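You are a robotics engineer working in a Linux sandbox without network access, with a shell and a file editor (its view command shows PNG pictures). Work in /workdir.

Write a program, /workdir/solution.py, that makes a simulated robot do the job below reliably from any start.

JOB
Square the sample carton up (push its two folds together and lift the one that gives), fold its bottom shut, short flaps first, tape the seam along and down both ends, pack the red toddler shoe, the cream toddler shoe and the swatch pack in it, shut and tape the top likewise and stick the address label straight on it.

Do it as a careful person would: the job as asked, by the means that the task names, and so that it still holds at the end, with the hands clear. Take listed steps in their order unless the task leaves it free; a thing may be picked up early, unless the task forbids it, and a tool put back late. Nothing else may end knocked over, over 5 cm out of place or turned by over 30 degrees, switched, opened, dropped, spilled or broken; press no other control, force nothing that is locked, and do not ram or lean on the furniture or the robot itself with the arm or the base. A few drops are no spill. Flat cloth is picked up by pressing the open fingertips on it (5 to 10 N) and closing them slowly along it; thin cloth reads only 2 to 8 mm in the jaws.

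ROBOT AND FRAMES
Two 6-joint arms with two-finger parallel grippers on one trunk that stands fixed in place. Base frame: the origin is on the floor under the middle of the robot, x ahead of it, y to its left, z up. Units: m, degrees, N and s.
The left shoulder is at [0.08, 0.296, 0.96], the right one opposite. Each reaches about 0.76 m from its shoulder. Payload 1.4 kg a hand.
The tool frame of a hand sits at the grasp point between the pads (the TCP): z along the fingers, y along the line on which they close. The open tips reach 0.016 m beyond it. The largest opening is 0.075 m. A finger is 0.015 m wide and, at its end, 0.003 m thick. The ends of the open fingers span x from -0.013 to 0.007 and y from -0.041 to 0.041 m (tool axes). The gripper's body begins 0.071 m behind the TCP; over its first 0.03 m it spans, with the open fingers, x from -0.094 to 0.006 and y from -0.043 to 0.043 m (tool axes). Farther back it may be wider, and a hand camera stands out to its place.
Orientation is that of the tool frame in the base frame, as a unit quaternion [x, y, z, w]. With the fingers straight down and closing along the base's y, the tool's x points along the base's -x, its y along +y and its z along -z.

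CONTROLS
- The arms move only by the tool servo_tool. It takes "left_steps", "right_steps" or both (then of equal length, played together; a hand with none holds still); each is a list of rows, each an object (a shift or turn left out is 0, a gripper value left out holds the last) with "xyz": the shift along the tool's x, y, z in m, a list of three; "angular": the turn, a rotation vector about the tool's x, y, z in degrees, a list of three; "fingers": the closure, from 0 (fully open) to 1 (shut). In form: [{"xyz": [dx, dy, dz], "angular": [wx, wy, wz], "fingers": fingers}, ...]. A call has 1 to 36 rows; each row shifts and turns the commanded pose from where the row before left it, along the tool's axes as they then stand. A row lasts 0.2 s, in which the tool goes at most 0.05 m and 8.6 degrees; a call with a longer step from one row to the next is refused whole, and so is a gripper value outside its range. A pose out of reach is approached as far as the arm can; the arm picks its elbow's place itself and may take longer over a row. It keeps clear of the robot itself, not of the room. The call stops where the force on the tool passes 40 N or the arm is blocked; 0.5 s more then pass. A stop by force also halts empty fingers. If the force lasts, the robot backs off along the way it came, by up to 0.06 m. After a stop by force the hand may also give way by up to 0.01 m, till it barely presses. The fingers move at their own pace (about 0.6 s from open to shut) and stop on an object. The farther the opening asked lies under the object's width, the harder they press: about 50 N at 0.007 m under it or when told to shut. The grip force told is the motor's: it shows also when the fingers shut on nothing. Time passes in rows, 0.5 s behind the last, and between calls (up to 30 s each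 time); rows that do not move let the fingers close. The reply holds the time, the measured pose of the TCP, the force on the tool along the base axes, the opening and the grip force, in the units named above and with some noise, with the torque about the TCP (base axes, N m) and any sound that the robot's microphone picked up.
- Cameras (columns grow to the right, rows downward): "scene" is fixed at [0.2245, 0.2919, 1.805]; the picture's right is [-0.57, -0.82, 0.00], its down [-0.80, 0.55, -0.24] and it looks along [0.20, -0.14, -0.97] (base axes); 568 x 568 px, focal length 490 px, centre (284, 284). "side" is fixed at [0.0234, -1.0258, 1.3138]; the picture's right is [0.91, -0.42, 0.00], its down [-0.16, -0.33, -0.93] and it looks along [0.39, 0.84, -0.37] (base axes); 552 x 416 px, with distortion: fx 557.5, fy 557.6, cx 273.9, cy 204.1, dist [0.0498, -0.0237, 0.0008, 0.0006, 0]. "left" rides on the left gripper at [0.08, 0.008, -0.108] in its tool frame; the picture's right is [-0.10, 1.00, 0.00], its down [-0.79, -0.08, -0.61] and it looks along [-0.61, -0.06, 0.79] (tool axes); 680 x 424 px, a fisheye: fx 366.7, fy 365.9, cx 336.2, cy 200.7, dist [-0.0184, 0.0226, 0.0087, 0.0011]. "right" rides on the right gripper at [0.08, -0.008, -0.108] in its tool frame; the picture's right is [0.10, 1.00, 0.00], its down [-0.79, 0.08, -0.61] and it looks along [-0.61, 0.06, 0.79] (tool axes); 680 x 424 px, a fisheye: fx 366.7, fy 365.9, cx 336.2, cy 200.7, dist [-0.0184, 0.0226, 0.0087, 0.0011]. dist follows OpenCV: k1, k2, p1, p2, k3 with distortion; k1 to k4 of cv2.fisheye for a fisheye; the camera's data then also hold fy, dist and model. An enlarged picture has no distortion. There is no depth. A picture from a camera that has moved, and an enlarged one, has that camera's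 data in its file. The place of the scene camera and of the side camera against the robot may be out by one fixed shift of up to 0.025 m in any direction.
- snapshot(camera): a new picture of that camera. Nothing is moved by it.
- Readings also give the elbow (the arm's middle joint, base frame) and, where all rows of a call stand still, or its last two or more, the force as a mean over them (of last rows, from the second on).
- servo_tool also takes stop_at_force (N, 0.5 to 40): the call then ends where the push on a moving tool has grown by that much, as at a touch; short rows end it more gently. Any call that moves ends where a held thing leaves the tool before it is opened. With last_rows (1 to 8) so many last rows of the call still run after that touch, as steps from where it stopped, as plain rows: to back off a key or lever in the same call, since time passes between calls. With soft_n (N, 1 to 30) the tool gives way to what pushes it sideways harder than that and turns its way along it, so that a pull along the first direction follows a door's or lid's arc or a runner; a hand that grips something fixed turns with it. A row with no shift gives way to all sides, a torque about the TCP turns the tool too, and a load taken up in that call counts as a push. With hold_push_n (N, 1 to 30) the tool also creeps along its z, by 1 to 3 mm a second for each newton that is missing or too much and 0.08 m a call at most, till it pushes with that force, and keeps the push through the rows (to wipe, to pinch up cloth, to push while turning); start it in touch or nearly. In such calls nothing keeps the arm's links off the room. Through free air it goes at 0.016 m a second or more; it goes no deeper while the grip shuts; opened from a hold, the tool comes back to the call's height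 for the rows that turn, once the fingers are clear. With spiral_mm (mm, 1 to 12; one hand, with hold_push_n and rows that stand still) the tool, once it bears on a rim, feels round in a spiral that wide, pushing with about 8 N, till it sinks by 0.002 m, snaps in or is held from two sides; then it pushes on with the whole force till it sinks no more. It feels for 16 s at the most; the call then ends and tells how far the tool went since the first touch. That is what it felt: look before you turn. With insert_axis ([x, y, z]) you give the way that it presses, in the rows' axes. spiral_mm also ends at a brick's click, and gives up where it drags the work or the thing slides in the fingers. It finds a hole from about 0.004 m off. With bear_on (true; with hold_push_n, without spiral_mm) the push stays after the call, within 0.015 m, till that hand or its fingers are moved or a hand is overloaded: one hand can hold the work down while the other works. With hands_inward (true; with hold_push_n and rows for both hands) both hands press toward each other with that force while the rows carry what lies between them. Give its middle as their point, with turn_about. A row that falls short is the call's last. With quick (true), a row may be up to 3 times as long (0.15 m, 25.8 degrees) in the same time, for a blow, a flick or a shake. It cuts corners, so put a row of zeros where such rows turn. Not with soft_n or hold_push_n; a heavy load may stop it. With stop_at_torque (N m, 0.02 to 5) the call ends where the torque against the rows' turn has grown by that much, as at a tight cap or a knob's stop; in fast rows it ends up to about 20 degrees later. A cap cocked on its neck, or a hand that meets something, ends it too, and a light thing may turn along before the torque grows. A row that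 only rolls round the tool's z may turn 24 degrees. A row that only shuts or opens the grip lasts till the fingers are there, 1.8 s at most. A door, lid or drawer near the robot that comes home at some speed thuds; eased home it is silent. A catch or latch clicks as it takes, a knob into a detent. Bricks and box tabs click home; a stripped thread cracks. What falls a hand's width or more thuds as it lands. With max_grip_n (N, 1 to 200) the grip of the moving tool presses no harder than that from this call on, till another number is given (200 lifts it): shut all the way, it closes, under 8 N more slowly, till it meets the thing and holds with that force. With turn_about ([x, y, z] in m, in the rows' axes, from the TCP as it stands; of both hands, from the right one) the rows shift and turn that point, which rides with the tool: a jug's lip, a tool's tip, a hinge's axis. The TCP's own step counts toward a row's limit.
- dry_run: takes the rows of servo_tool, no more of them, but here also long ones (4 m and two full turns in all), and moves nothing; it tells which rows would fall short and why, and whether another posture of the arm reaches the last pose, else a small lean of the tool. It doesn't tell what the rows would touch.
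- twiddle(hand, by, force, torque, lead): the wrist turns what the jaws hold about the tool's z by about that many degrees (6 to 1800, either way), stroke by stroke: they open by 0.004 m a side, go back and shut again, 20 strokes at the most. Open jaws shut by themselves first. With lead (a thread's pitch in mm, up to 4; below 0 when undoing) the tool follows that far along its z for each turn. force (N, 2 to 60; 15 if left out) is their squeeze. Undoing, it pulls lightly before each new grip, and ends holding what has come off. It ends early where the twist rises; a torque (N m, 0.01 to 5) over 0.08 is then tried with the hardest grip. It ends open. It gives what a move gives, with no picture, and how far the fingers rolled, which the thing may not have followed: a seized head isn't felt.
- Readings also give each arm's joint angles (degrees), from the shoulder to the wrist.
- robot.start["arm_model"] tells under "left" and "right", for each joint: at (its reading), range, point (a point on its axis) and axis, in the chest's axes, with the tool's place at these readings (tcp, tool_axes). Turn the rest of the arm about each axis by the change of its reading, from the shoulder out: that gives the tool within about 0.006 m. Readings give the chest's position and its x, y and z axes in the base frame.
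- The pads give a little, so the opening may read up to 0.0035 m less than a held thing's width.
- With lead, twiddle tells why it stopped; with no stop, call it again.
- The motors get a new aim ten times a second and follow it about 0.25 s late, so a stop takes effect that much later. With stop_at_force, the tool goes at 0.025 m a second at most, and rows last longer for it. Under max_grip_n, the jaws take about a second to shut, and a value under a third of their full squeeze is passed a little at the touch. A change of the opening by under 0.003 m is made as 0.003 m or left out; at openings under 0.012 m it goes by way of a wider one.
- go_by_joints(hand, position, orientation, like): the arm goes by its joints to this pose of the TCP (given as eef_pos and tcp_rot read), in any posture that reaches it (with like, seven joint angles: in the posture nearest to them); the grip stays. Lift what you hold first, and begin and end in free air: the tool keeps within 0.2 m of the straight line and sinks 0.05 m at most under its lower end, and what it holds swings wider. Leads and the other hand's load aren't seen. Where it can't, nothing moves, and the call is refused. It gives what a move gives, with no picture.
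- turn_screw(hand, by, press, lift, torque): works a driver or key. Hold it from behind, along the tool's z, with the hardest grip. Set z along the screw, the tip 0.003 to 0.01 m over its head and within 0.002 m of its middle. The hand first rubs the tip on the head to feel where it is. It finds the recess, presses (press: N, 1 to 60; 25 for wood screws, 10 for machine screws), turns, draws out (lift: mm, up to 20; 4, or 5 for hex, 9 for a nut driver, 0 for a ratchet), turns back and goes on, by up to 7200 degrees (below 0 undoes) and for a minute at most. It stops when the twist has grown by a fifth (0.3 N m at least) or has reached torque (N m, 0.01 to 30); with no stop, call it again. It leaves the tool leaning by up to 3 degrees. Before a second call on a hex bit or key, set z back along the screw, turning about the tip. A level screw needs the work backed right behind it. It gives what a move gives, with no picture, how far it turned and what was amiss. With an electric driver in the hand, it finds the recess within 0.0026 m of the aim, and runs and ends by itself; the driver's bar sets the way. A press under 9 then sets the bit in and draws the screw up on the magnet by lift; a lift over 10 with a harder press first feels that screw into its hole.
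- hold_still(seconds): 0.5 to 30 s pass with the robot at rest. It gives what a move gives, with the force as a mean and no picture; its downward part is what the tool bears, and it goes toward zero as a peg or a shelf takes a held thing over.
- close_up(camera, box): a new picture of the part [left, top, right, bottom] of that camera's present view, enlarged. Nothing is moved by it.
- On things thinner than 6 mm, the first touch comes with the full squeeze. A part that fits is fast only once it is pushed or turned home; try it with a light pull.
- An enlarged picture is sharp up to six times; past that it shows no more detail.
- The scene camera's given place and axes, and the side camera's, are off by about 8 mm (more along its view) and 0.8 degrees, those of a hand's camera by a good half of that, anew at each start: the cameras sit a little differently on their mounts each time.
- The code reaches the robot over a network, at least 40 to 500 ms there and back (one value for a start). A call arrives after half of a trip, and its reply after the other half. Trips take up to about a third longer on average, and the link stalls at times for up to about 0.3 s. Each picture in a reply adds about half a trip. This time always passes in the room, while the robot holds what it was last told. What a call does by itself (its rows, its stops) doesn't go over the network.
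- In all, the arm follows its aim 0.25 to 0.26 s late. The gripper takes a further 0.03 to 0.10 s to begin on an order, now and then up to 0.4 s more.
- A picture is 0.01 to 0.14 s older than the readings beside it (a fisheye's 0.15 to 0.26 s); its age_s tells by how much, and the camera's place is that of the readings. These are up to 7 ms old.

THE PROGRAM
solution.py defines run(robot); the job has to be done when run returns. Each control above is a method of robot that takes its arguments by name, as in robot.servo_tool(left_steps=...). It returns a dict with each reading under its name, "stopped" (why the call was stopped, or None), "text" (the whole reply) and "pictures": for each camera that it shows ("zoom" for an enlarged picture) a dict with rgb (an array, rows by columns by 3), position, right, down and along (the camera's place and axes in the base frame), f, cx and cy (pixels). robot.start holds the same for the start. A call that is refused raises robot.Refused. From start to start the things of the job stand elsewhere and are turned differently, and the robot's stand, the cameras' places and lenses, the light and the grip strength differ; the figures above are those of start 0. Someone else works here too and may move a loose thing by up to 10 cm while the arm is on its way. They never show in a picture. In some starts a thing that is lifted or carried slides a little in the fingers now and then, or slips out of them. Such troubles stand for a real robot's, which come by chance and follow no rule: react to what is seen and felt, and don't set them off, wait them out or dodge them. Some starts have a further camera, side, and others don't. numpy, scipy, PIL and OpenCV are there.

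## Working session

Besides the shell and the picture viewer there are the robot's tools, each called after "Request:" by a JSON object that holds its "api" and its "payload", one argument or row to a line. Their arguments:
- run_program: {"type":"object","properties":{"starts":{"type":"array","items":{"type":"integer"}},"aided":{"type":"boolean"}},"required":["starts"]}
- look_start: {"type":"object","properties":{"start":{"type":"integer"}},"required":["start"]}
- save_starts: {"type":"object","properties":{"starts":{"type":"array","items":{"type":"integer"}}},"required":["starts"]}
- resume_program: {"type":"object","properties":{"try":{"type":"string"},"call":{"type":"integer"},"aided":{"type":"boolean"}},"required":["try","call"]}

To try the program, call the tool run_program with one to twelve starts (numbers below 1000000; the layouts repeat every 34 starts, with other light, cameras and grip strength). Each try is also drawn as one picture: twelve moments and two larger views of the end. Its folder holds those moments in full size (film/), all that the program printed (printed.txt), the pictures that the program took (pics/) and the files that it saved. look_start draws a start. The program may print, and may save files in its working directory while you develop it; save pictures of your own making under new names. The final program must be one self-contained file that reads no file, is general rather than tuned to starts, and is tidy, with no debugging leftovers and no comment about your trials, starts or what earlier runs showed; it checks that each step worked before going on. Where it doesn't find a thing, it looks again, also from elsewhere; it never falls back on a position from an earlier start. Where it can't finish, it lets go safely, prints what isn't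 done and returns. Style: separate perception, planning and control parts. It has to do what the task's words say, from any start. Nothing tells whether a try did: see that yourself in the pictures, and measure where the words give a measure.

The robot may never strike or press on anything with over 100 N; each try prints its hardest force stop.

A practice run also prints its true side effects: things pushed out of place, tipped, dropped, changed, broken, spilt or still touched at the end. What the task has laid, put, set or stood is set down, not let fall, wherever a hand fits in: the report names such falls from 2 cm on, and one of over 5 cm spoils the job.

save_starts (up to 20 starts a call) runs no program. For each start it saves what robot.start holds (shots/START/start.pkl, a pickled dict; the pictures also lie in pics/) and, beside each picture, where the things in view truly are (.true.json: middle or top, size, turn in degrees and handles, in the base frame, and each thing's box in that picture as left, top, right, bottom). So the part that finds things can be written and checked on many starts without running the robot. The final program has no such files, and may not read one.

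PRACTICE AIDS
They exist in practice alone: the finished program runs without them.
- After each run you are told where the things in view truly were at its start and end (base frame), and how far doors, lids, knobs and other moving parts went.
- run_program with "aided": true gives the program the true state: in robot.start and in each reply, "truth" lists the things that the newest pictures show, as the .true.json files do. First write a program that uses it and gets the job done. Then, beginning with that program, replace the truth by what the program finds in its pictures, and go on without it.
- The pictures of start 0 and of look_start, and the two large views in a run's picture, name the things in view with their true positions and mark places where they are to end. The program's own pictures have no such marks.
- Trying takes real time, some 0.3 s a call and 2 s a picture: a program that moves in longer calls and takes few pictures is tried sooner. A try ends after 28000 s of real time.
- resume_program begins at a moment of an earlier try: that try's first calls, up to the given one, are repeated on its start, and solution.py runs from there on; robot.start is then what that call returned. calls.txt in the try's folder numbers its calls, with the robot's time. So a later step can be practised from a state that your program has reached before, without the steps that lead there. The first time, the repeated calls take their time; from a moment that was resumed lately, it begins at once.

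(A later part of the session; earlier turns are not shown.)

View /workdir/pics/a.png

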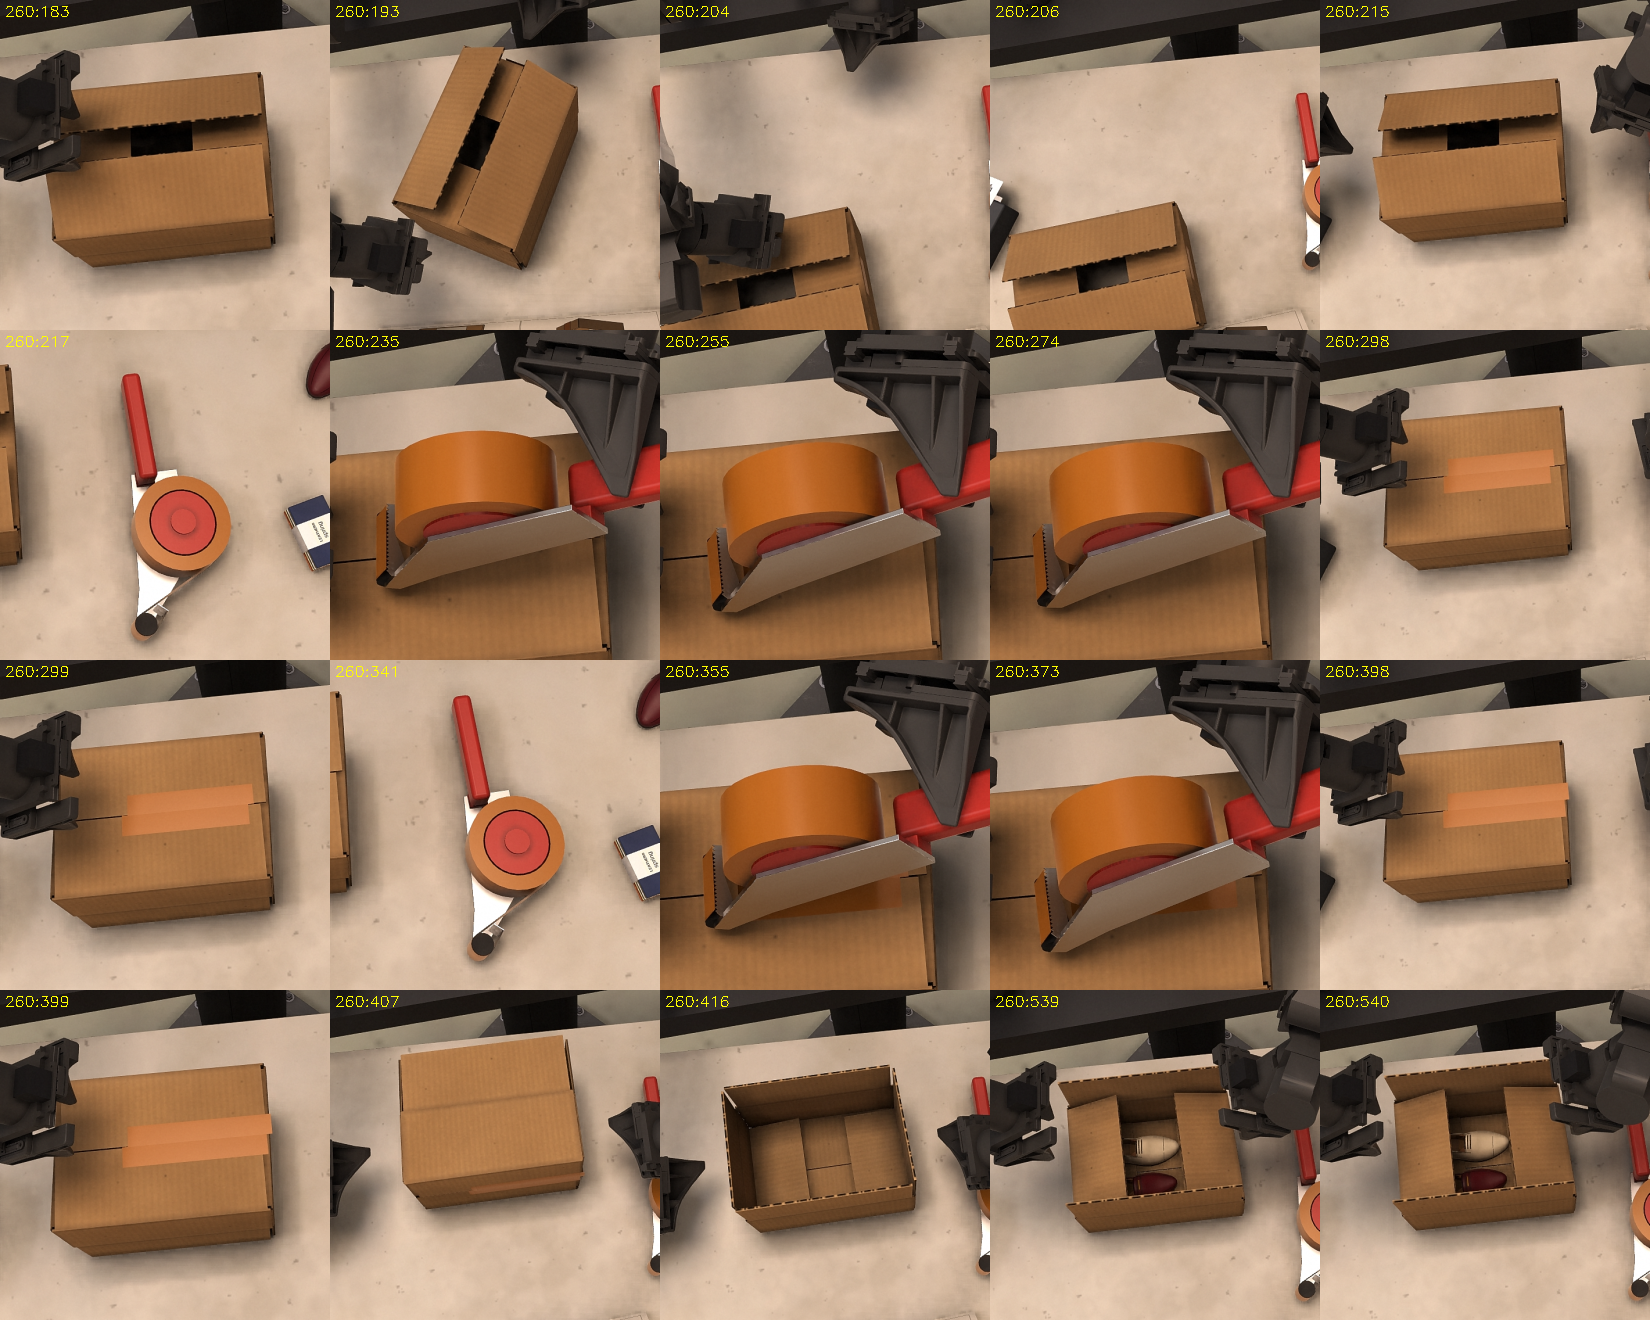

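```bash
cd /workdir; sed -n 1,430p src/e_job.py
```

```text
# ======================================================================================================
# JOB
# ======================================================================================================

FINDERS = {'gun': find_gun, 'label': find_label_on_feeder, 'red shoe': find_red_shoe, 'cream shoe': find_cream_shoe,
           'swatch pack': find_swatch}
SIGHTS = ((25, 30, 0), (0, 12, 0), (-5, 5, 45), (25, 10, 90), (5, 30, 90))
TRIES = 8
FLAP_BEGUN, FLAP_DOWN = 28, 40
ROLLER_SWAYS, GRASP_SWAYS = (0, 0.007, -0.007, 0.012, -0.012), (0, 0, 0.009, -0.009, 0.017, -0.017)


class GivenUp(Trouble):
    """A step has failed in all of its tries."""


def retried(step):
    """A step that is begun anew after a mishap."""
    def tries(job, *arguments):
        for mishaps in itertools.count():
            job.mishaps = mishaps
            try:
                return step(job, *arguments)
            except GivenUp:
                raise
            except Trouble as trouble:
                if mishaps == TRIES - 1:
                    raise GivenUp(trouble) from trouble
                print(f'Trying again: {trouble}.')
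            job.let_go()
            if job.carton:
                job.see_carton(job.carton, *job.hoped)

    return tries


def feasible(stroke, limit=2):
    if stroke.strain > limit:
        raise Trouble('the arms have no room for it')
    return stroke


def carry(phases, names, old, new):
    """Makes phases follow work that has gone from one place to another."""
    for name in names:
        phases[name] = {hand: [aim.carried(old, new) for aim in path] for hand, path in phases[name].items()}


class Missed(Trouble):
    """The fingers have shut on something of the wrong width."""


class Stubbed(Trouble):
    """A finger has come down on the thing that it was to pass."""


@dataclass
class Held:
    """A thing in a hand, with the phases that take it from its place and balls round it."""
    name: str
    hand: str
    phases: dict
    balls: np.ndarray


@dataclass
class Trim:
    """What a way is shifted by after it has gone amiss: to either side in turn, farther on, and higher up."""
    offsets: tuple
    sways: int = 0
    farther: float = 0.0
    higher: float = 0.0

    @property
    def aside(self):
        return self.offsets[self.sways % len(self.offsets)]


class Job:
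    def __init__(self, robot):
        self.arms, self.eyes = Arms(robot), Eyes(robot)
        self.bench = Bench((0, 1), {})
        self.carton = self.station = self.held = self.gun_home = None
        self.hoped, self.mishaps = [], 0
        self.flaps_free = self.strip_laid = self.gun_taken = False
        self.roller_trim, self.grasp_trim, self.label_bite = Trim(ROLLER_SWAYS), Trim(GRASP_SWAYS), 0.011

    def steps(self):
        return [('find the things', self.survey),
                ('square the carton up', self.square),
                ('stand it bottom up', self.stand_up),
                ('fold the short bottom flaps', partial(self.fold_short_flaps, 152)),
                ('fold the long bottom flaps', self.fold_long_flaps),
                ('tape the bottom', self.tape),
                ('turn the carton over', self.turn_over),
                ('pack the swatch pack', partial(self.pack, 'swatch pack', (0.081, 0))),
                ('turn the free end to the right', self.turn_round),
                ('pack the red shoe', partial(self.pack, 'red shoe', (0.041, 0.034))),
                ('pack the cream shoe', partial(self.pack, 'cream shoe', (0.041, -0.031))),
                ('fold the short top flaps', partial(self.fold_short_flaps, 110)),
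                ('fold the long top flaps', self.fold_long_flaps),
                ('tape the top', self.tape),
                ('stick the label on', self.stick_label),
                ('press the label down', self.press_label)]

    # --- Getting about ---

    def load(self, hand):
        return self.held.balls if self.held and self.held.hand == hand else NO_BALLS

    def balls(self, *hands):
        arms = self.arms
        return np.vstack([arm_balls(hand, arms.true_joints(hand), arms.opening(hand), self.load(hand)) for hand in hands or SIDE])

    def travel(self, goals):
        """Takes hands to their goals round all that stands in the way: together if they can, else one by one."""
        arms = self.arms
        carried = [self.held.name] if self.held and self.held.name != 'label' else []
        boxes = self.bench.boxes(*carried) + (self.carton.boxes() if self.carton else [UNSEEN_THINGS])

        def route(hand, other):
            goal = goals[hand]
            return find_route(hand, arms.true_joints(hand), inverse(hand, goal.tcp, goal.axes)[0].clip(JOINT_LOW, JOINT_HIGH),
                              max(goal.opening, arms.opening(hand)), self.load(hand), boxes, other)

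        def swept(hand, way):
            return arm_balls(hand, way, FULL_OPENING, self.load(hand))

        def aims(hand, way):
            """The fingers stay as they are until they are well away."""
            early = replace(goals[hand], opening=arms.aim[hand].opening)
            return [aim_of(hand, joints, early if index < len(way) / 2 else goals[hand]) for index, joints in enumerate(way)] + [goals[hand]]

        def follow(ways):
            every = 3 if max(np.abs(np.diff(way, axis=0)).max() for way in ways.values()) < 2.5 else 1
            arms.move({hand: aims(hand, way[every:-1:every]) for hand, way in ways.items()}, step=0.025 if self.held else 0.04, swing=8)

        if len(goals) == 2:
            ways = {hand: route(hand, NO_BALLS)[0] for hand in goals}
            first, second = (swept(*item) for item in ways.items())
            gaps = gap_between(first, second)
            out_of_step = np.r_[gap_between(first[3:], second[:-3]), gap_between(first[:-3], second[3:])]
            if min(*gaps, *out_of_step) > min(0.03, gaps[0] - 0.003, gaps[-1] - 0.003):
                return follow(ways)
        for hand in sorted(goals, key=lambda hand: -SIDE[hand] * (goals[hand].tcp - arms.pose(hand)[0])[1]):
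            follow({hand: route(hand, self.balls(of_hand(hand, 'right', 'left')))[0]})

    def stand_aside(self, *hands, swing=55):
        self.travel({hand: aside(hand, swing) for hand in hands or SIDE})

    def come(self, paths):
        self.travel({hand: path[0] for hand, path in paths.items()})
        if any(path[1:] for path in paths.values()):
            self.arms.move({hand: path[1:] or path for hand, path in paths.items()}, step=0.018)
        self.arms.settle(*paths)
        if any(np.linalg.norm(self.arms.lag(hand)) > 0.025 for hand in paths):
            raise Blocked('a hand does not get to its place')

    def ready(self, plan):
        """The stroke of a plan; the carton is first shifted if it overhangs the table or the arms have too little room."""
        def in_place():
            planned, overhang = plan(self.carton, self.bench), -self.bench.room_for(self.carton)[0]
            return replace(planned, strain=max(planned.strain, min(overhang / 0.025, 1.9)))

        stroke = in_place()
        for _ in range(2):
            better = stroke if stroke.sound else best_place(plan, self.carton, self.bench)
            if better.strain > stroke.strain - 0.15:
                break
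            self.shift(better.place)
            stroke = in_place()
        return feasible(stroke)

    def draw_back(self):
        """Both hands stop pushing and leave the work the way their fingers came."""
        def way_out(hand):
            aim, empty = self.arms.where(hand), not self.held or self.held.hand != hand
            if empty:
                aim = replace(aim, weight=0.0, opening=min(self.arms.opening(hand) + 0.008, FULL_OPENING))
            if isinstance(self.carton, Carton) and self.carton.upper == OPEN and self.carton.hollow().distance(aim.tcp) < -0.015:
                way = [aim.shifted(UP * (self.carton.rim + FLAP + 0.05 - aim.tcp[2]))]
            else:
                way = [aim.shifted(UP * up - aim.axes[:, 2] * back * empty) for up, back in ((0.004, 0.05), (0.04, 0.06))]
            return [aim] + [within_reach(hand, clear) for clear in way]

        with suppress(Blocked):
            self.arms.work({hand: way_out(hand) for hand in SIDE})

    def let_go(self):
        """Frees the hands after a mishap; what they still hold goes back to its place."""
        for _ in range(3):
            if self.held and not self.holds(self.held.name, self.held.hand):
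                self.held = None
            self.draw_back()
            with suppress(Blocked):
                if self.held:
                    self.put_back()
                return self.stand_aside()
        raise Trouble('the hands do not get free')

    # --- Looking ---

    def look(self, centre, radius):
        return self.eyes.zoom(centre, radius, self.balls())

    def hand_view(self, hand):
        return self.eyes.hand_view(hand, self.arms.pose(hand), self.arms.read_pose(hand))

    def see_carton(self, *states):
        """Finds the carton in one of these states, the first being the one expected."""
        self.carton = states[0]
        for swing, radius, least in ((None, 0.25, 0.86), (45, 0.28, 0.8), (85, 0.42, 0.8)):
            if swing:
                self.stand_aside(swing=swing)
            look = self.look(at_height(self.carton.centre, TABLE + 0.08), radius + 0.04 * isinstance(self.carton, FlatCarton))
            found = find_carton(look, *states, least=least)
            if found:
                break
        found = found or find_carton(look, *states, bent=True)
        if not found:
            raise Trouble('the carton is not as it should be')
        fallen = isinstance(found, Carton) and found.lying and found.shear < -82
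        self.carton, self.hoped = found.flattened() if fallen else found, []

    def see_short_flaps_down(self):
        for swing in (None, 60, 95):
            if swing:
                self.stand_aside(swing=swing)
                self.see_carton(self.carton)
            look = self.look(self.carton.middle, 0.25)
            if all(short_flap_down(look, self.carton, way * self.carton.along) for way in (-1, 1)):
                return
        raise Trouble('a short flap still stands')

    def long_flap_angles(self):
        for swing in (None, 60, 95):
            if swing:
                self.stand_aside(swing=swing)
            look = self.look(self.carton.middle, 0.25)
            angles = [flap_angle(look, self.carton, way * self.carton.across) for way in (-1, 1)]
            if None not in angles:
                return angles
        raise Trouble('the flaps are not to be seen')

    def search(self, known):
        """Looks for a thing: where it was, then all over the table with the arms out of the way, then from the hands."""
        if known:
            yield self.look(known.centre, 0.2)
        for swing in (95, 60):
            self.stand_aside(swing=swing)
            if known:
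                yield self.look(known.centre, 0.25)
            yield from (self.look(np.array([x, y, TABLE]), 0.3) for y in (0.42, 0.15, -0.12, -0.4) for x in (0.44, 0.68))
        spots = [np.array([x, y, TABLE]) for y in (0.42, 0.17, -0.4) for x in (0.33, 0.46, 0.6)]
        for spot in [known.centre] + spots if known else spots:
            stroke = plan_peek(spot, self.bench, self.carton.boxes())
            if stroke.strain < 1:
                (hand,) = stroke.phases['come']
                self.come(stroke.phases['come'])
                yield self.eyes.from_above(self.hand_view(hand))

    def see_thing(self, name, looks=()):
        for look in itertools.chain(looks, self.search(self.bench.things.get(name))):
            found = FINDERS[name](look)
            if found:
                self.bench.things[name] = found
                return found
        raise Trouble(f'the {name} is nowhere to be seen')

    @retried
    def calibrate(self):
        arms, eyes = self.arms, self.eyes
        for swing in (70, 100):
            self.stand_aside(swing=swing)
            flat = find_flat_carton(eyes.overview(self.balls())) or find_flat_carton(self.look(np.array([0.45, -0.1, TABLE]), 0.4))
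            if flat:
                break
        else:
            raise Trouble('the carton is nowhere to be seen')
        hand_looks = {hand: [] for hand in SIDE}
        for angles in SIGHTS:
            stroke = plan_sight(flat, self.bench, *angles)
            with suppress(Blocked):
                if stroke.strain < 1.5:
                    self.come(stroke.phases['come'])
                    for hand in SIDE:
                        hand_looks[hand].append((eyes.as_read(hand), arms.joints(hand)))
        if len(hand_looks['left']) < 3:
            raise Trouble('the hands do not get a sight of the carton')
        self.stand_aside(swing=95)
        scene_look = self.look(flat.centre, 0.29)
        still = find_carton(scene_look, flat)
        if not still or np.linalg.norm(still.centre - flat.centre) > 0.012:
            raise Trouble('the carton has moved')
        calibration = Calibration(still, scene_look, hand_looks)
        if calibration.solve() < 0.55:
            raise Trouble('the cameras disagree about the carton')
        arms.correct(calibration.arm_error)
        eyes.scene_error, eyes.mount_error = calibration.scene_error, calibration.mount_error
        self.carton = calibration.flat

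    def survey(self):
        self.calibrate()
        self.bench.edge = find_table_edge(self.eyes.overview(self.balls()))
        looks = [self.look(np.array([0.46, y, TABLE]), 0.28) for y in (0.32, -0.38)]
        for name in FINDERS:
            self.see_thing(name, looks)
        self.gun_home = self.bench.things['gun']

    # --- Taking things ---

    def holds(self, name, hand):
        least, most = self.bench.things[name].GRIPPED
        return least < self.arms.opening(hand) < most

    def grasp(self, name, phases, widest=FULL_OPENING):
        arms, (hand,) = self.arms, phases['grasp']
        self.come(phases['reach'])
        arms.move(phases['grasp'], step=0.01)
        if np.linalg.norm(arms.lag(hand)) > 0.014:
            raise Stubbed(f'the fingers do not get round the {name}')
        arms.settle(hand)
        self.pinch(name, phases, widest)

    def pinch(self, name, phases, widest=FULL_OPENING):
        arms, (hand,) = self.arms, phases['grasp']
        arms.grip(hand, 0, self.bench.things[name].SQUEEZE)
        arms.wait(0.5)
        if not self.holds(name, hand) or arms.opening(hand) > widest:
            self.release(phases)
            raise Missed(f'the fingers missed the {name}')

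    def lift(self, held, paths, step=0.012):
        self.held = held
        self.arms.work(paths, step)
        if not self.holds(held.name, held.hand):
            raise Trouble(f'the {held.name} slipped out')

    def open_hand(self, hand, opening):
        self.arms.relieve(hand)
        self.arms.grip(hand, opening)
        self.held = None

    def release(self, phases):
        """Opens the fingers and takes the hand back the way that it came for a thing."""
        (hand,) = phases['grasp']
        way = (phases['reach'][hand] + phases['grasp'][hand])[::-1]
        self.open_hand(hand, way[0].opening)
        self.arms.move({hand: way[1:]}, step=0.02)

    def put_back(self):
        hand, phases = self.held.hand, self.held.phases
        self.come({hand: phases['lift'][hand][::-1]})
        self.arms.work({hand: [replace(phases['grasp'][hand][-1], opening=0)]}, 0.006)
        self.release(phases)

    # --- Moving the carton ---

    def handle(self, stroke, *outcomes):
        """Plays a stroke that needs no feeling, and looks at what came of it: its result, another of the outcomes, or nothing."""
        come, *work, go = stroke.phases.values()
        self.come(come)
        self.hoped = [stroke.result, *outcomes]
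        for paths in work:
            self.arms.work(paths)
        self.arms.move(go, step=0.02)
        self.see_carton(*self.hoped, self.carton)

    def drag(self, stroke):
        """Slides the flat carton; the hands lead by as much as its friction holds them back."""
        def led(hand, aim):
            """No hand is sent much lower than it has got, for the carton may lie on something."""
            return aim.shifted(lead[hand] + UP * max(arms.point(hand)[2] - 0.015 - aim.point[2], 0))

        arms, lead, flat = self.arms, {hand: ZERO for hand in SIDE}, stroke.result
        self.come(stroke.phases['come'])
        self.hoped = [flat] if isinstance(self.carton, FlatCarton) else [flat.opened(40), flat.opened(20), flat]
        for aims in zip(*stroke.phases['pull'].values()):
            arms.work({hand: [led(hand, aim)] for hand, aim in zip(SIDE, aims)}, 0.007)
            for hand, aim in zip(SIDE, aims):
                lead[hand] = at_height(lead[hand] + 0.7 * (aim.point - arms.point(hand)), 0).clip(-0.045, 0.045)
        rise = stroke.phases['go']['left'][0].point - stroke.phases['pull']['left'][-1].point
        arms.work({hand: [arms.where(hand), arms.where(hand).shifted(rise)] for hand in SIDE})
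        self.carton = self.hoped[0]
        self.stand_aside()
        self.see_carton(*self.hoped)

    @retried
    def shift(self, goal):
        """Brings the carton as close to the goal as the hands can."""
        def distance(carton):
            carton = carton.flattened() if flat else carton
            return math.hypot((goal.heading - carton.heading) / 7, np.linalg.norm((goal.centre - carton.centre)[:2]) / 0.016)

        flat = isinstance(goal, FlatCarton)
        for _ in range(7):
            if distance(self.carton) < 1:
                return
            stroke = (plan_drag if flat else plan_shift)(self.carton, self.bench, goal)
            if distance(stroke.result) > distance(self.carton) - 0.5:
                return
            (self.drag if flat else self.handle)(stroke)

    def turn_round(self):
        heading = self.carton.heading + 180
        for liked in (self.carton.centre, self.station.centre, self.station.centre - AHEAD * 0.04):
            self.shift(replace(self.carton, centre=turning_spot(liked, self.bench), heading=heading))
            if abs(self.carton.heading - heading) < 60:
                self.carton = self.carton.moved(0, 0, -180)
                return
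        raise Trouble('the carton does not turn round')

    @retried
    def stand_up(self):
        arms = self.arms
        beside_gun = np.array([0.4, self.bench.things['gun'].centre[1] - 0.25, TABLE])
        self.station = plan_tape(Carton(beside_gun, -85, SHUT), self.bench, movable=True).place
        if isinstance(self.carton, FlatCarton) or self.carton.lying:
            self.square()
            stroke = feasible(plan_stand(self.carton, self.bench, self.station), 3)
            phases, (hand,) = stroke.phases, stroke.phases['come']
            self.stand_aside(of_hand(hand, 'right', 'left'))
            self.hoped = [stroke.result, replace(self.carton, shear=-40)]
            self.come(phases['come'])
            if arms.lag(hand)[2] < -0.008:
                raise Trouble('a finger rests on the flap')
            arms.move(phases['grasp'], step=0.01)
            arms.settle(hand)
            arms.work(phases['hook'], 0.008)
```

```bash
cd /workdir; sed -n 430,849p src/e_job.py
```

```text
            arms.work(phases['hook'], 0.008)
            arms.grip(hand, 0, 25)
            if arms.opening(hand) < 0.0015:
                arms.move({hand: (phases['come'][hand] + phases['grasp'][hand])[::-1]})
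                raise Trouble('the fingers missed the flap')
            arms.work(phases['swing'])
            arms.grip(hand, 0.03)
            arms.work(phases['set'], 0.006)
            arms.move(phases['go'], step=0.015)
            self.see_carton(*self.hoped, self.carton)
        if isinstance(self.carton, FlatCarton) or self.carton.lying:
            raise Trouble('the carton did not stand up')

    @retried
    def turn_over(self):
        """By quarter turns, in which the carton may also roll on between the fingertips."""
        for _ in range(5):
            if self.carton.upper == OPEN and not self.carton.lying:
                return
            stroke = self.ready(partial(plan_tip, goal=self.station))
            self.handle(stroke, stroke.result.tipped())
        raise Trouble('the carton did not turn over')

    # --- Folding ---

    @retried
    def square(self):
        arms = self.arms
        if isinstance(self.carton, Carton) and abs(self.carton.shear) < 15:
            return
        stroke = self.ready(plan_square)
        phases, along = stroke.phases, self.carton.along
        felt = {hand: ZERO for hand in SIDE}
        self.hoped = [stroke.result] + [replace(stroke.result, shear=shear) for shear in (-45, -65)]

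        def work(paths, step=0.012, effort=1):
            arms.work({hand: [aim.shifted(felt[hand], push=aim.push * effort) for aim in path] for hand, path in paths.items()}, step)

        def closing():
            """How much the hands still lack of their way toward each other."""
            return (arms.lag('left') - arms.lag('right')) @ along

        if isinstance(self.carton, FlatCarton):
            self.come(phases['come'])
            work(phases['touch'], 0.005)
            if any(arms.lag(hand)[2] < -0.015 for hand in SIDE):
                raise Trouble('a fingertip does not get down beside its fold')
            work(phases['close'], 0.005)
            felt = {hand: -along * (arms.lag(hand) @ along) - UP * arms.lag(hand)[2].clip(-0.005, 0.005) for hand in SIDE}
            if abs((felt['left'] - felt['right']) @ along) > 0.022:
                raise Trouble('the fingertips missed the folds')
            work(phases['lift'], 0.005)
            lifted = closing()
            if lifted < -0.04:
                raise Trouble('the fingertips lost the folds')
            work(phases['press'])
            work(phases['raise'])
            for effort in (1, 1.4, 1.9):
                work({hand: path[-1:] for hand, path in phases['raise'].items()}, effort=effort)
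                if -0.045 < closing() < lifted + 0.0055 - 0.009 * (effort - 1):
                    break
            else:
                work({hand: [replace(path[-1], push=path[-1].push * share) for share in (1, 0)] for hand, path in phases['close'].items()})
                raise Trouble('the fold did not give')
            work(phases['open'], effort=effort)
            work(phases['regrip'])
        else:
            self.come({hand: [path[-1].shifted(UP * up) for up in (0.1, 0.003)] for hand, path in phases['regrip'].items()})
        for name in ('erect', 'bear', 'yield', 'overbend'):
            work(phases[name], 0.02 if name == 'yield' else 0.012)
        arms.wait(14)
        work(phases['ease'])
        arms.move(phases['go'])
        self.see_carton(*self.hoped, self.carton)
        if isinstance(self.carton, FlatCarton) or abs(self.carton.shear) > 15:
            raise Trouble('the carton is not square')

    def push_flaps(self, name, paths):
        (self.come if name.startswith('come') else self.arms.work)(paths)
        if any(np.linalg.norm(self.arms.lag(hand)) > (0.015 if name in ('come', 'hold') else 0.028) for hand in paths):
            raise Trouble('a flap does not go down')

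    def hope_for_flaps(self, short, near, far):
        """After a mishap, either long flap may or may not have been folded."""
        outcomes = itertools.product(*({old, new} for old, new in zip(self.carton.upper[1:], (near, far))))
        self.hoped = [replace(self.carton, upper=(short, *long)) for long in outcomes]

    def fold(self, stroke):
        """Folds flaps and keeps them down for a while, so that they spring back less."""
        arms = self.arms
        *work, (_, ease), (_, go) = stroke.phases.items()
        self.hope_for_flaps(*stroke.result.upper)
        for phase in work:
            self.push_flaps(*phase)
        arms.wait(14)
        arms.work(ease)
        arms.move(go, step=0.02)
        self.see_carton(stroke.result)

    @retried
    def fold_short_flaps(self, bend):
        """Both at once; after a mishap, one at a time and with the long flaps bent out of their way."""
        backings = SIDE if self.mishaps else [None]
        if self.mishaps:
            self.handle(self.ready(partial(plan_spread, bend=min(14 + 3 * self.mishaps, 26))))
        if self.carton.upper == self.carton.lower == OPEN:
            self.handle(plan_bend(self.carton, self.bench))
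        for backing in backings:
            self.fold(self.ready(partial(plan_short_flaps, bend=bend, backing=backing)))
        self.see_short_flaps_down()

    def straddle(self):
        """Folds one long flap after the other. The first draws the carton along, so it is looked at again in between."""
        stroke = self.ready(plan_straddle)
        phases = stroke.phases
        self.hope_for_flaps(*SPRUNG)
        for name in ('come', 'hold', 'work', 'leave'):
            self.push_flaps(name, phases.pop(name))
        drawn = replace(self.carton.moved(*-0.014 * self.carton.across[:2]), upper=(90, 0, 57))
        self.stand_aside('right', swing=30)
        self.carton = find_carton(self.look(drawn.middle, 0.25), drawn, least=0.8, most_hidden=0.45) or drawn
        carry(phases, set(phases) - {'yield'}, stroke.place, self.carton)
        self.fold(Stroke(phases, result=replace(self.carton, upper=SPRUNG)))

    @retried
    def fold_long_flaps(self):
        """Till both stay so far down that a hand from above will shut them."""
        short, *long = self.carton.upper
        if self.mishaps or any(long):
            long = self.long_flap_angles()
            self.see_carton(replace(self.carton, upper=(short, *long)))
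        if min(long) > FLAP_DOWN:
            return
        if max(long) <= FLAP_BEGUN and (short < 85 or self.mishaps):
            self.straddle()
        else:
            self.fold(self.ready(plan_long_flaps))
        if min(self.long_flap_angles()) <= FLAP_DOWN:
            raise Trouble('a long flap stands up again')

    # --- Taping ---

    def tape(self):
        """Two strips that overlap in the middle of the seam, each running down one end."""
        self.flaps_free = True
        self.tape_left_half()
        self.tidy_gun()
        self.turn_round()
        self.tape_left_half()
        self.tidy_gun()

    def tidy_gun(self):
        """Fetches a gun that has slipped on its way back. If that fails, the work can go on until the gun is needed again."""
        try:
            if self.gun_taken:
                self.gun_at_hand()
        except GivenUp as trouble:
            print(f'The tape gun is not back in its place: {trouble}.')
            self.let_go()

    @retried
    def gun_at_hand(self):
        """Finds the gun. Where someone else has put it is its new home; one that has fallen is first brought back."""
        for _ in range(6):
            self.stand_aside('left', swing=95 if self.gun_taken else 55)
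            gun = self.see_thing('gun')
            if not gun.cant and not self.gun_taken or gun.is_like(self.gun_home):
                break
            for name, known in self.bench.things.items():
                self.bench.things[name] = FINDERS[name](self.look(known.centre, 0.25)) or known
            stroke = self.ready(partial(plan_fetch_gun, home=self.gun_home))
            if stroke.result.is_like(gun):
                break
            self.fetch_gun(stroke)
        else:
            raise Trouble('the gun does not lie right')
        self.gun_taken = False
        if np.linalg.norm((gun.centre - self.gun_home.centre)[:2]) > 0.028:
            self.gun_home = gun

    def fetch_gun(self, stroke):
        """The fingers go down as far as they can, for the gun may have fallen on something."""
        arms, phases = self.arms, stroke.phases
        self.come(phases['reach'])
        arms.work(phases['grasp'], 0.008)
        arms.relieve('left')
        self.gun_taken = True
        self.pinch('gun', phases)
        self.lift(Held('gun', 'left', phases, stroke.load), phases['lift'])
        self.travel({'left': phases['over']['left'][0]})
        arms.work(phases['lay'], 0.008)
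        opened, *away = phases['go']['left']
        self.open_hand('left', opened.opening)
        self.bench.things['gun'] = stroke.result
        arms.work({'left': away})

    @retried
    def tape_left_half(self):
        trim = self.roller_trim
        if not self.strip_laid:
            if self.mishaps and self.flaps_free:
                self.fold_long_flaps()
            self.gun_at_hand()
            self.use_gun()
        laid, self.strip_laid = self.strip_laid, False
        end, *seam = taped(self.look(self.carton.middle, 0.2), self.carton, self.carton.top)[:6]
        if not end or not all(seam):
            trim.farther = min(trim.farther + 0.005 * (not end), 0.012)
            trim.sways += not all(seam) or trim.farther > 0.007
            raise Trouble('the tape does not cover the seam')
        self.carton = replace(self.carton, upper=SHUT, shear=0.0)
        if not laid:
            raise Trouble('the tape does not run down the end')

    def use_gun(self):
        """The right hand holds the flaps shut while the left takes the gun, lays a strip and puts the gun back."""
        arms = self.arms
        stroke = self.ready(plan_tape)
        phases, (tilt, make_phases) = stroke.phases, stroke.result
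        self.come(phases['come'])
        arms.work(phases['hold'], 0.006)
        if arms.lag('right')[2] < -0.014:
            raise Trouble('the flaps do not shut')
        self.hoped, self.carton = [self.carton], replace(self.carton, upper=SHUT, shear=0.0)
        self.grasp('gun', phases, widest=0.028)
        self.bench.things['gun'], self.gun_taken = self.gun_home, True
        self.lift(Held('gun', 'left', gun_phases(self.gun_home, tilt), stroke.load), phases['lift'])
        trim = self.roller_trim
        for _ in range(0 if self.strip_laid else 3):
            self.come(make_phases(tilt)['over'])
            middle, axes = Hold.at(Gun.GRIP, tilt).pose(*arms.pose('left'))
            droop, slide = find_held_gun(self.look(middle + axes @ Gun.ROLL, 0.11), middle, axes)
            tilt += 0.8 * droop
            rips = self.lay_strip(make_phases(tilt), self.carton.across * trim.aside - slide)
            if rips is None:
                trim.higher -= 0.009
            elif rips < 2:
                trim.sways += 1
            elif rips == 2:
                trim.higher += 0.006
            else:
                self.strip_laid = True
                break
        self.put_back()
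        self.gun_taken = False
        arms.work(phases['release'], 0.008)
        self.see_carton(self.carton, *self.hoped)

    def lay_strip(self, phases, offset):
        """Runs the roller along the seam and down the end.

        Tells how often tape was heard to unroll on the way down, or None if the roller met the end too high and ran back over it.
        """
        arms, trim, out, across = self.arms, self.roller_trim, -self.carton.along, self.carton.across
        lead, rise, heard = 0.0, 0.0, ''

        def roll(paths, shift=ZERO):
            nonlocal lead, heard
            arms.work({**paths, 'left': [aim.shifted(offset + shift + across * lead + UP * rise) for aim in paths['left']]}, 0.006, 3)
            lead, heard = np.clip(0.4 * lead + 0.6 * arms.lag('left') @ across, -0.012, 0.012), heard + arms.heard
            self.flaps_free &= 'rip' not in heard

        def rips():
            return heard[heard.find('rip'):].split('snap')[0].count('rip')

        arms.move({'left': [phases['over']['left'][-1].shifted(offset)]}, step=0.006)
        for name in ('press', 'seam', 'end'):
            roll(phases[name], out * (trim.farther + np.clip(arms.lag('left') @ out, -0.015, 0.015)) * (name == 'end'))
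            if np.linalg.norm(arms.lag('left')) > 0.035:
                trim.farther -= 0.007
                raise Trouble('the roller has left the carton')
        rise = trim.higher - arms.lag('left')[2].clip(-0.012, 0.012)
        roll(phases['round'])
        heard = ''
        roll(phases['lean'])
        sunk, leg = arms.lag('left')[2], phases['leg']['left']
        overrun = np.linalg.norm(arms.lag('left')) > 0.03 and sunk < 0.015
        if overrun:
            arms.work({'left': [arms.where('left')]})
            roll(phases['round'])
        else:
            if sunk > 0.001:
                roll({'left': phases['lean']['left'][-1:]}, UP * min(sunk + 0.003, 0.012))
            for aim in leg:
                roll({'left': [aim]})
                if arms.point('left')[2] < leg[-1].point[2] + rise - 0.006:
                    break
            if rips() == 2:
                roll({'left': [aim]}, -UP * 0.011)
        roll(phases['ease'])
        arms.work(phases['cut'], 0.015)
        arms.move(phases['go'], step=0.02)
        return None if overrun else rips()

    # --- Packing and labelling ---

    @retried
    def pack(self, name, spot):
        arms, trim, is_shoe = self.arms, self.grasp_trim, 'shoe' in name
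        self.stand_aside(swing=95)
        if self.carton.hollow().distance(self.see_thing(name).centre) < 0:
            del self.bench.things[name]
            return
        plan = partial(plan_pack, name=name, spot=spot, heelward=trim.farther * is_shoe, sway=trim.aside)
        for _ in range(2):
            stroke = plan(self.carton, self.bench)
            if all(stroke.gets_to(phase, self.bench.boxes(name)[1:]) for phase in ('reach', 'grasp')):
                break
            self.draw_clear(name)
        stroke = self.ready(plan)
        phases = stroke.phases
        self.stand_aside('right', swing=95)

        def near_end():
            (middle, axes), (length, _, height) = stroke.result.pose(*arms.pose('left')), self.bench.things[name].SIZE
            return self.hand_view('left'), middle + axes @ (0.022 - length / 2, 0, -height / 2)

        try:
            self.grasp(name, phases)
        except (Missed, Stubbed) as mishap:
            trim.farther = min(trim.farther + 0.006 * isinstance(mishap, Missed), 0.012)
            trim.sways += 1
            raise
        self.lift(Held(name, 'left', phases, stroke.load), phases['lift'])
        lifted = near_end() if is_shoe else None
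        self.come(phases['over'])
        if lifted and is_background([lifted, near_end()]):
            raise Trouble(f'the {name} is held too near its end')
        for aim in phases['lower']['left']:
            arms.move({'left': [aim]}, step=0.012)
            if arms.lag('left')[2] < -0.015 and arms.point('left')[2] > TABLE + 0.065:
                raise Trouble(f'the {name} does not go in')
        arms.work(phases['set'], 0.004)
        if not self.holds(name, 'left'):
            raise Trouble(f'the {name} slipped out')
        arms.grip('left', phases['go']['left'][0].opening)
        self.held, self.grasp_trim = None, Trim(GRASP_SWAYS)
        del self.bench.things[name]
        arms.work(phases['go'], 0.015)
        self.see_carton(self.carton)

    def draw_clear(self, name):
        arms, phases = self.arms, feasible(plan_draw_clear(self.carton, self.bench, name), 3).phases
        self.come(phases['come'])
        arms.work(phases['touch'], 0.008)
        felt = UP * max(-arms.lag('left')[2] - 0.004, 0)
        arms.work({'left': [aim.shifted(felt) for aim in phases['work']['left']]}, 0.008)
        self.stand_aside(swing=95)
        self.see_thing(name)

    def see_label(self, shape=Label.sheet):
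        label, self.carton = find_label_on_carton(self.look(self.carton.middle, 0.2), self.carton, shape)
        return label

    @retried
    def stick_label(self):
        arms = self.arms
        self.stand_aside(swing=95)
        if self.mishaps and self.see_label():
            return
        self.see_thing('label')
        stroke = self.ready(partial(plan_label, bite=self.label_bite))
        phases = stroke.phases
        self.stand_aside('left')
        try:
            self.grasp('label', phases)
        except Missed:
            self.label_bite -= 0.006
            raise
        self.lift(Held('label', 'right', phases, np.array([[0, 0, 0.06, 0.05]])), phases['lift'], 0.006)
        self.come(phases['over'])
        self.held.balls = NO_BALLS
        if find_label_on_feeder(self.look(self.bench.things['label'].centre, 0.22)):
            self.held, self.label_bite = None, self.label_bite + 0.005
            raise Trouble('the fingers missed the label')
        self.lay_label_straight(phases, *stroke.result)
        arms.work(phases['touch'], 0.006)
        carry(phases, ('near', 'pin', 'unpin'), stroke.place, self.carton)
        self.come(phases['near'])
        arms.work(phases['pin'], 0.006)
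        arms.grip('right', 0.011)
        self.held = None
        arms.work(phases['go'], 0.006)
        arms.work(phases['unpin'])

    def lay_label_straight(self, phases, lay, shape):
        """The label twists in the fingers as it is peeled off, so it is laid loosely, looked at, and lifted again if it lies askew."""
        for last in [False] * 4 + [True]:
            self.arms.move(phases['lay'], step=0.008)
            seen, wanted = self.see_label(shape), lay(self.carton)
            if last or not seen or abs(seen.heading - wanted.heading) < 1.5 and abs((seen.centre - wanted.centre) @ wanted.across) < 0.006:
                return
            self.arms.move({'right': phases['lay']['right'][::-1]}, step=0.008)
            carry(phases, ('lay', 'touch', 'go'), seen, wanted)

    @retried
    def press_label(self):
        self.stand_aside()
        label = self.see_label()
        if label:
            spot = (label.centre - self.carton.centre)[:2] @ self.carton.axes[:2, :2]
            self.handle(self.ready(partial(plan_press_label, spot=spot)))
            self.stand_aside()
            label = self.see_label()
        if not label or abs(label.heading - self.carton.heading) > 8:
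            raise GivenUp('the label does not sit straight on the carton')


def run(robot):
    job = Job(robot)
    steps = job.steps()
    for done, (_, step) in enumerate(steps):
        try:
            step()
        except (Trouble, robot.Refused) as trouble:
            with suppress(Trouble, robot.Refused):
                job.let_go()
            print(f'Stopped: {trouble}. Not done: {", ".join(name for name, _ in steps[done:])}.')
            return
    print('The carton is packed, taped and labelled.')
```

```bash
cd /workdir; grep -n "^def \|^class " src/b_perception.py; awk '/^def taped/,/^def [a-z_]*\(/ {print}' src/b_perception.py | head -5; n=$(grep -n "^def taped" src/b_perception.py | cut -d: -f1); sed -n "$((n-50)),$((n+30))p" src/b_perception.py; sed -n 128,186p runs/115_start260/calls.txt | cut -c1-260
```

```text
9:class View:
54:def edge_points(boxes, count=10):
62:def disc(radius):
66:def morph(mask, operation, radius):
70:def blobs(mask):
77:def filled(mask):
82:def hull(mask):
87:def signed_distance(mask):
92:def sample(image, pixels):
96:def outline_of(view, boxes):
103:def table_white(view):
120:class Look:
188:def nudged(thing, x):
193:def in_reach(place, farthest=0.78):
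197:def find_flat_carton(look):
212:def find_carton(look, *states, least=0.62, most_hidden=0.25, bent=False):
265:def top_agrees(look, carton):
289:def taped(look, carton, z):
299:def flap_angle(look, carton, outward):
321:def short_flap_down(look, carton, outward):
333:def find_gun(look):
348:def guns_with_handle(place, length):
356:def head_likeness(look, gun):
373:def find_held_gun(look, middle, axes):
387:def heel_share(look, shoe, mask):
391:def shoe_along(look, part, place):
399:def as_shoe(look, mask, insole=None):
415:def find_red_shoe(look):
425:def find_cream_shoe(look):
441:def find_overturned_shoe(look):
455:def find_swatch(look):
463:def find_label_on_feeder(look):
484:def find_label_on_carton(look, carton, shape=Label.sheet):
499:def is_background(views):
506:def find_table_edge(look):
515:def find_fingertips(looks, camera):
530:class Calibration:
598:class Eyes:
def taped(look, carton, z):
            return replace(nudged(start, x), shear=start.shear + x[3]) if limp(start) else nudged(start, x)

        def boxes(x):
            return (replace(varied(x), upper=tuple(start.upper + 0.2 * x[-4:-1])) if loose else varied(x)).boxes()

        loose = bent and isinstance(start, Carton) and start.upper != SHUT
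        x, agreement = look.fit(mask, boxes, 3 + limp(start) + 3 * loose)
        covered = look.view.silhouette(boxes(x))
        likely = (agreement > least and look.hidden[filled(covered)].mean() < most_hidden and not mirrored(varied(x))
                  and (mask | look.dark | look.reddish)[covered & ~look.hidden].mean() > least_card(start) and top_agrees(look, varied(x)))
        return agreement * likely, varied(x)

    def centred(state):
        return state.moved(*(middle(bulk) - middle(filled(look.view.silhouette(state.boxes()))))[:2])

    fits = [fit(state) for state in states]
    starts = [centred(state) for state in states]
    starts += [centred(replace(state, shear=shear)) for state in states if limp(state) for shear in (0, -25) if abs(shear - state.shear) > 12]
    for turned in (0, 15, -15, 35, -35, 60, -60, 90):
        if max(agreement for agreement, _ in fits) > (0.85 if abs(turned) < 30 else 0):
            break
        fits += [fit(start.moved(0, 0, turned)) for start in starts if abs(turned) < 40 or not (limp(start) and start.lying)]
    agreement, carton = max(fits, key=lambda found: found[0])
    return carton if agreement else None


def top_agrees(look, carton):
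    """With one end shut, the carton has nearly the same outline whichever way up. Its top tells: hollow, taped, or plain with a crease."""
    def brightness(acrosses):
        spots = [carton.spot(along, across, z) for along in np.linspace(-0.11, 0.11, 23) for across in acrosses]
        return look.at(look.bright, spots)[look.at(look.hidden, spots) < 0.5]

    def shaded(acrosses, ratio):
        darker, brighter = np.percentile(brightness(acrosses), (15, 85))
        return darker < max(ratio * brighter, 0.33)

    def darkest_line(across):
        return min(np.median(brightness([across + offset])) for offset in np.linspace(-0.006, 0.006, 7))

    if isinstance(carton, FlatCarton) or {carton.upper, carton.lower} != {OPEN, SHUT}:
        return True
    z = TABLE + (WIDTH + 2 * BOARD if carton.lying else HEIGHT + FLAP)
    open_end, beside_seam = -1 if carton.upper == OPEN else 1, np.linspace(0.042, 0.075, 4)
    plain, has_tape = not shaded(open_end * np.linspace(-0.04, 0.075, 6), 0.7), np.mean(taped(look, carton, z)) > 0.4
    if carton.lying:
        return plain and not has_tape and darkest_line(open_end * HEIGHT / 2) < darkest_line(open_end * (FLAP - HEIGHT / 2))
    hollow = shaded(np.r_[-beside_seam, beside_seam], 0.62)
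    return hollow and not plain if carton.upper == OPEN else has_tape and not hollow


def taped(look, carton, z):
    """For each twelfth of the carton's middle line, from left to right: whether its colour differs from the card's beside it."""
    def colour(along, offsets):
        points = [carton.spot(along + step, offset, z) for step in (-0.003, 0, 0.003) for offset in offsets]
        return np.median([look.at(look.red, points), look.at(look.yellow, points), np.log(look.at(look.bright, points)) / 2], axis=1)

    return [np.linalg.norm(colour(along, (-0.014, -0.008, 0.008, 0.014)) - colour(along, (-0.04, -0.034, 0.034, 0.04))) > 0.05
            for along in (np.arange(12) - 5.5) * LENGTH / 12]


def flap_angle(look, carton, outward):
    """How far the upper long flap on the side `outward` is folded, by where its free edge shows; None if it is hidden.
    An edge is only a shadow's if the outline has card where no other than an upright flap can be."""
    def outline(angle):
        long = (angle, 90) if outward @ carton.across < 0 else (90, angle)
        return filled(look.view.silhouette(replace(carton, upper=(90, *long)).boxes()))

    spread = np.linspace(-0.46, 0.46, 23)[:, None] * carton.along * LENGTH
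    contrasts = {}
    for angle in range(14, 66):
        edge = carton.on_flap(outward, angle, FLAP)[0] + spread
        edge = edge[look.at(look.hidden, edge) < 0.5]
        if len(edge) < 12:
            return None
        sides = [look.at(look.bright, edge + outward * step) for step in (-0.002, 0.002)]
        contrasts[angle] = np.median(np.abs(np.log(sides[0] / sides[1])))
    angle = max(contrasts, key=contrasts.get)
    beyond = look.brown[outline(0) & ~outline(angle) & ~look.hidden]
    upright = len(beyond) * look.pixel ** 2 > 0.005 * LENGTH and beyond.mean() > 0.5
    return 0 if upright or contrasts[angle] < 0.15 else angle

128 339.4 s servo_tool
129 339.5 s close_up
130 340.9 s servo_tool
131 343.9 s servo_tool
132 347.1 s servo_tool
133 350.6 s servo_tool
134 355.0 s servo_tool
135 357.4 s servo_tool
136 359.1 s servo_tool
137 360.7 s servo_tool
138 362.5 s servo_tool
139 364.1 s servo_tool
140 365.5 s servo_tool
141 368.7 s servo_tool
142 370.6 s servo_tool
143 378.9 s servo_tool
144 380.7 s servo_tool
145 383.9 s servo_tool
146 384.9 s servo_tool
147 387.2 s servo_tool
148 390.2 s servo_tool
149 390.3 s close_up
150 390.7 s close_up
151 394.5 s servo_tool
152 396.1 s servo_tool
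153 397.3 s servo_tool
154 398.6 s servo_tool
155 400.4 s servo_tool
156 405.2 s servo_tool
157 407.0 s servo_tool
158 408.7 s servo_tool
159 408.8 s close_up
160 417.4 s servo_tool
161 419.0 s servo_tool
162 420.2 s servo_tool
163 421.4 s servo_tool
164 423.3 s servo_tool
165 429.8 s servo_tool
166 431.6 s servo_tool
167 432.4 s servo_tool
168 434.0 s servo_tool
169 434.1 s close_up
170 443.3 s servo_tool
171 443.4 s close_up
172 451.4 s servo_tool
173 453.0 s servo_tool
174 454.3 s servo_tool
175 456.1 s servo_tool
176 462.5 s servo_tool
177 464.4 s servo_tool
178 466.0 s servo_tool
179 466.1 s close_up
180 473.5 s servo_tool
181 473.6 s close_up
182 477.3 s servo_tool
183 478.8 s servo_tool
184 482.0 s servo_tool
185 489.1 s servo_tool
186 490.8 s servo_tool
```

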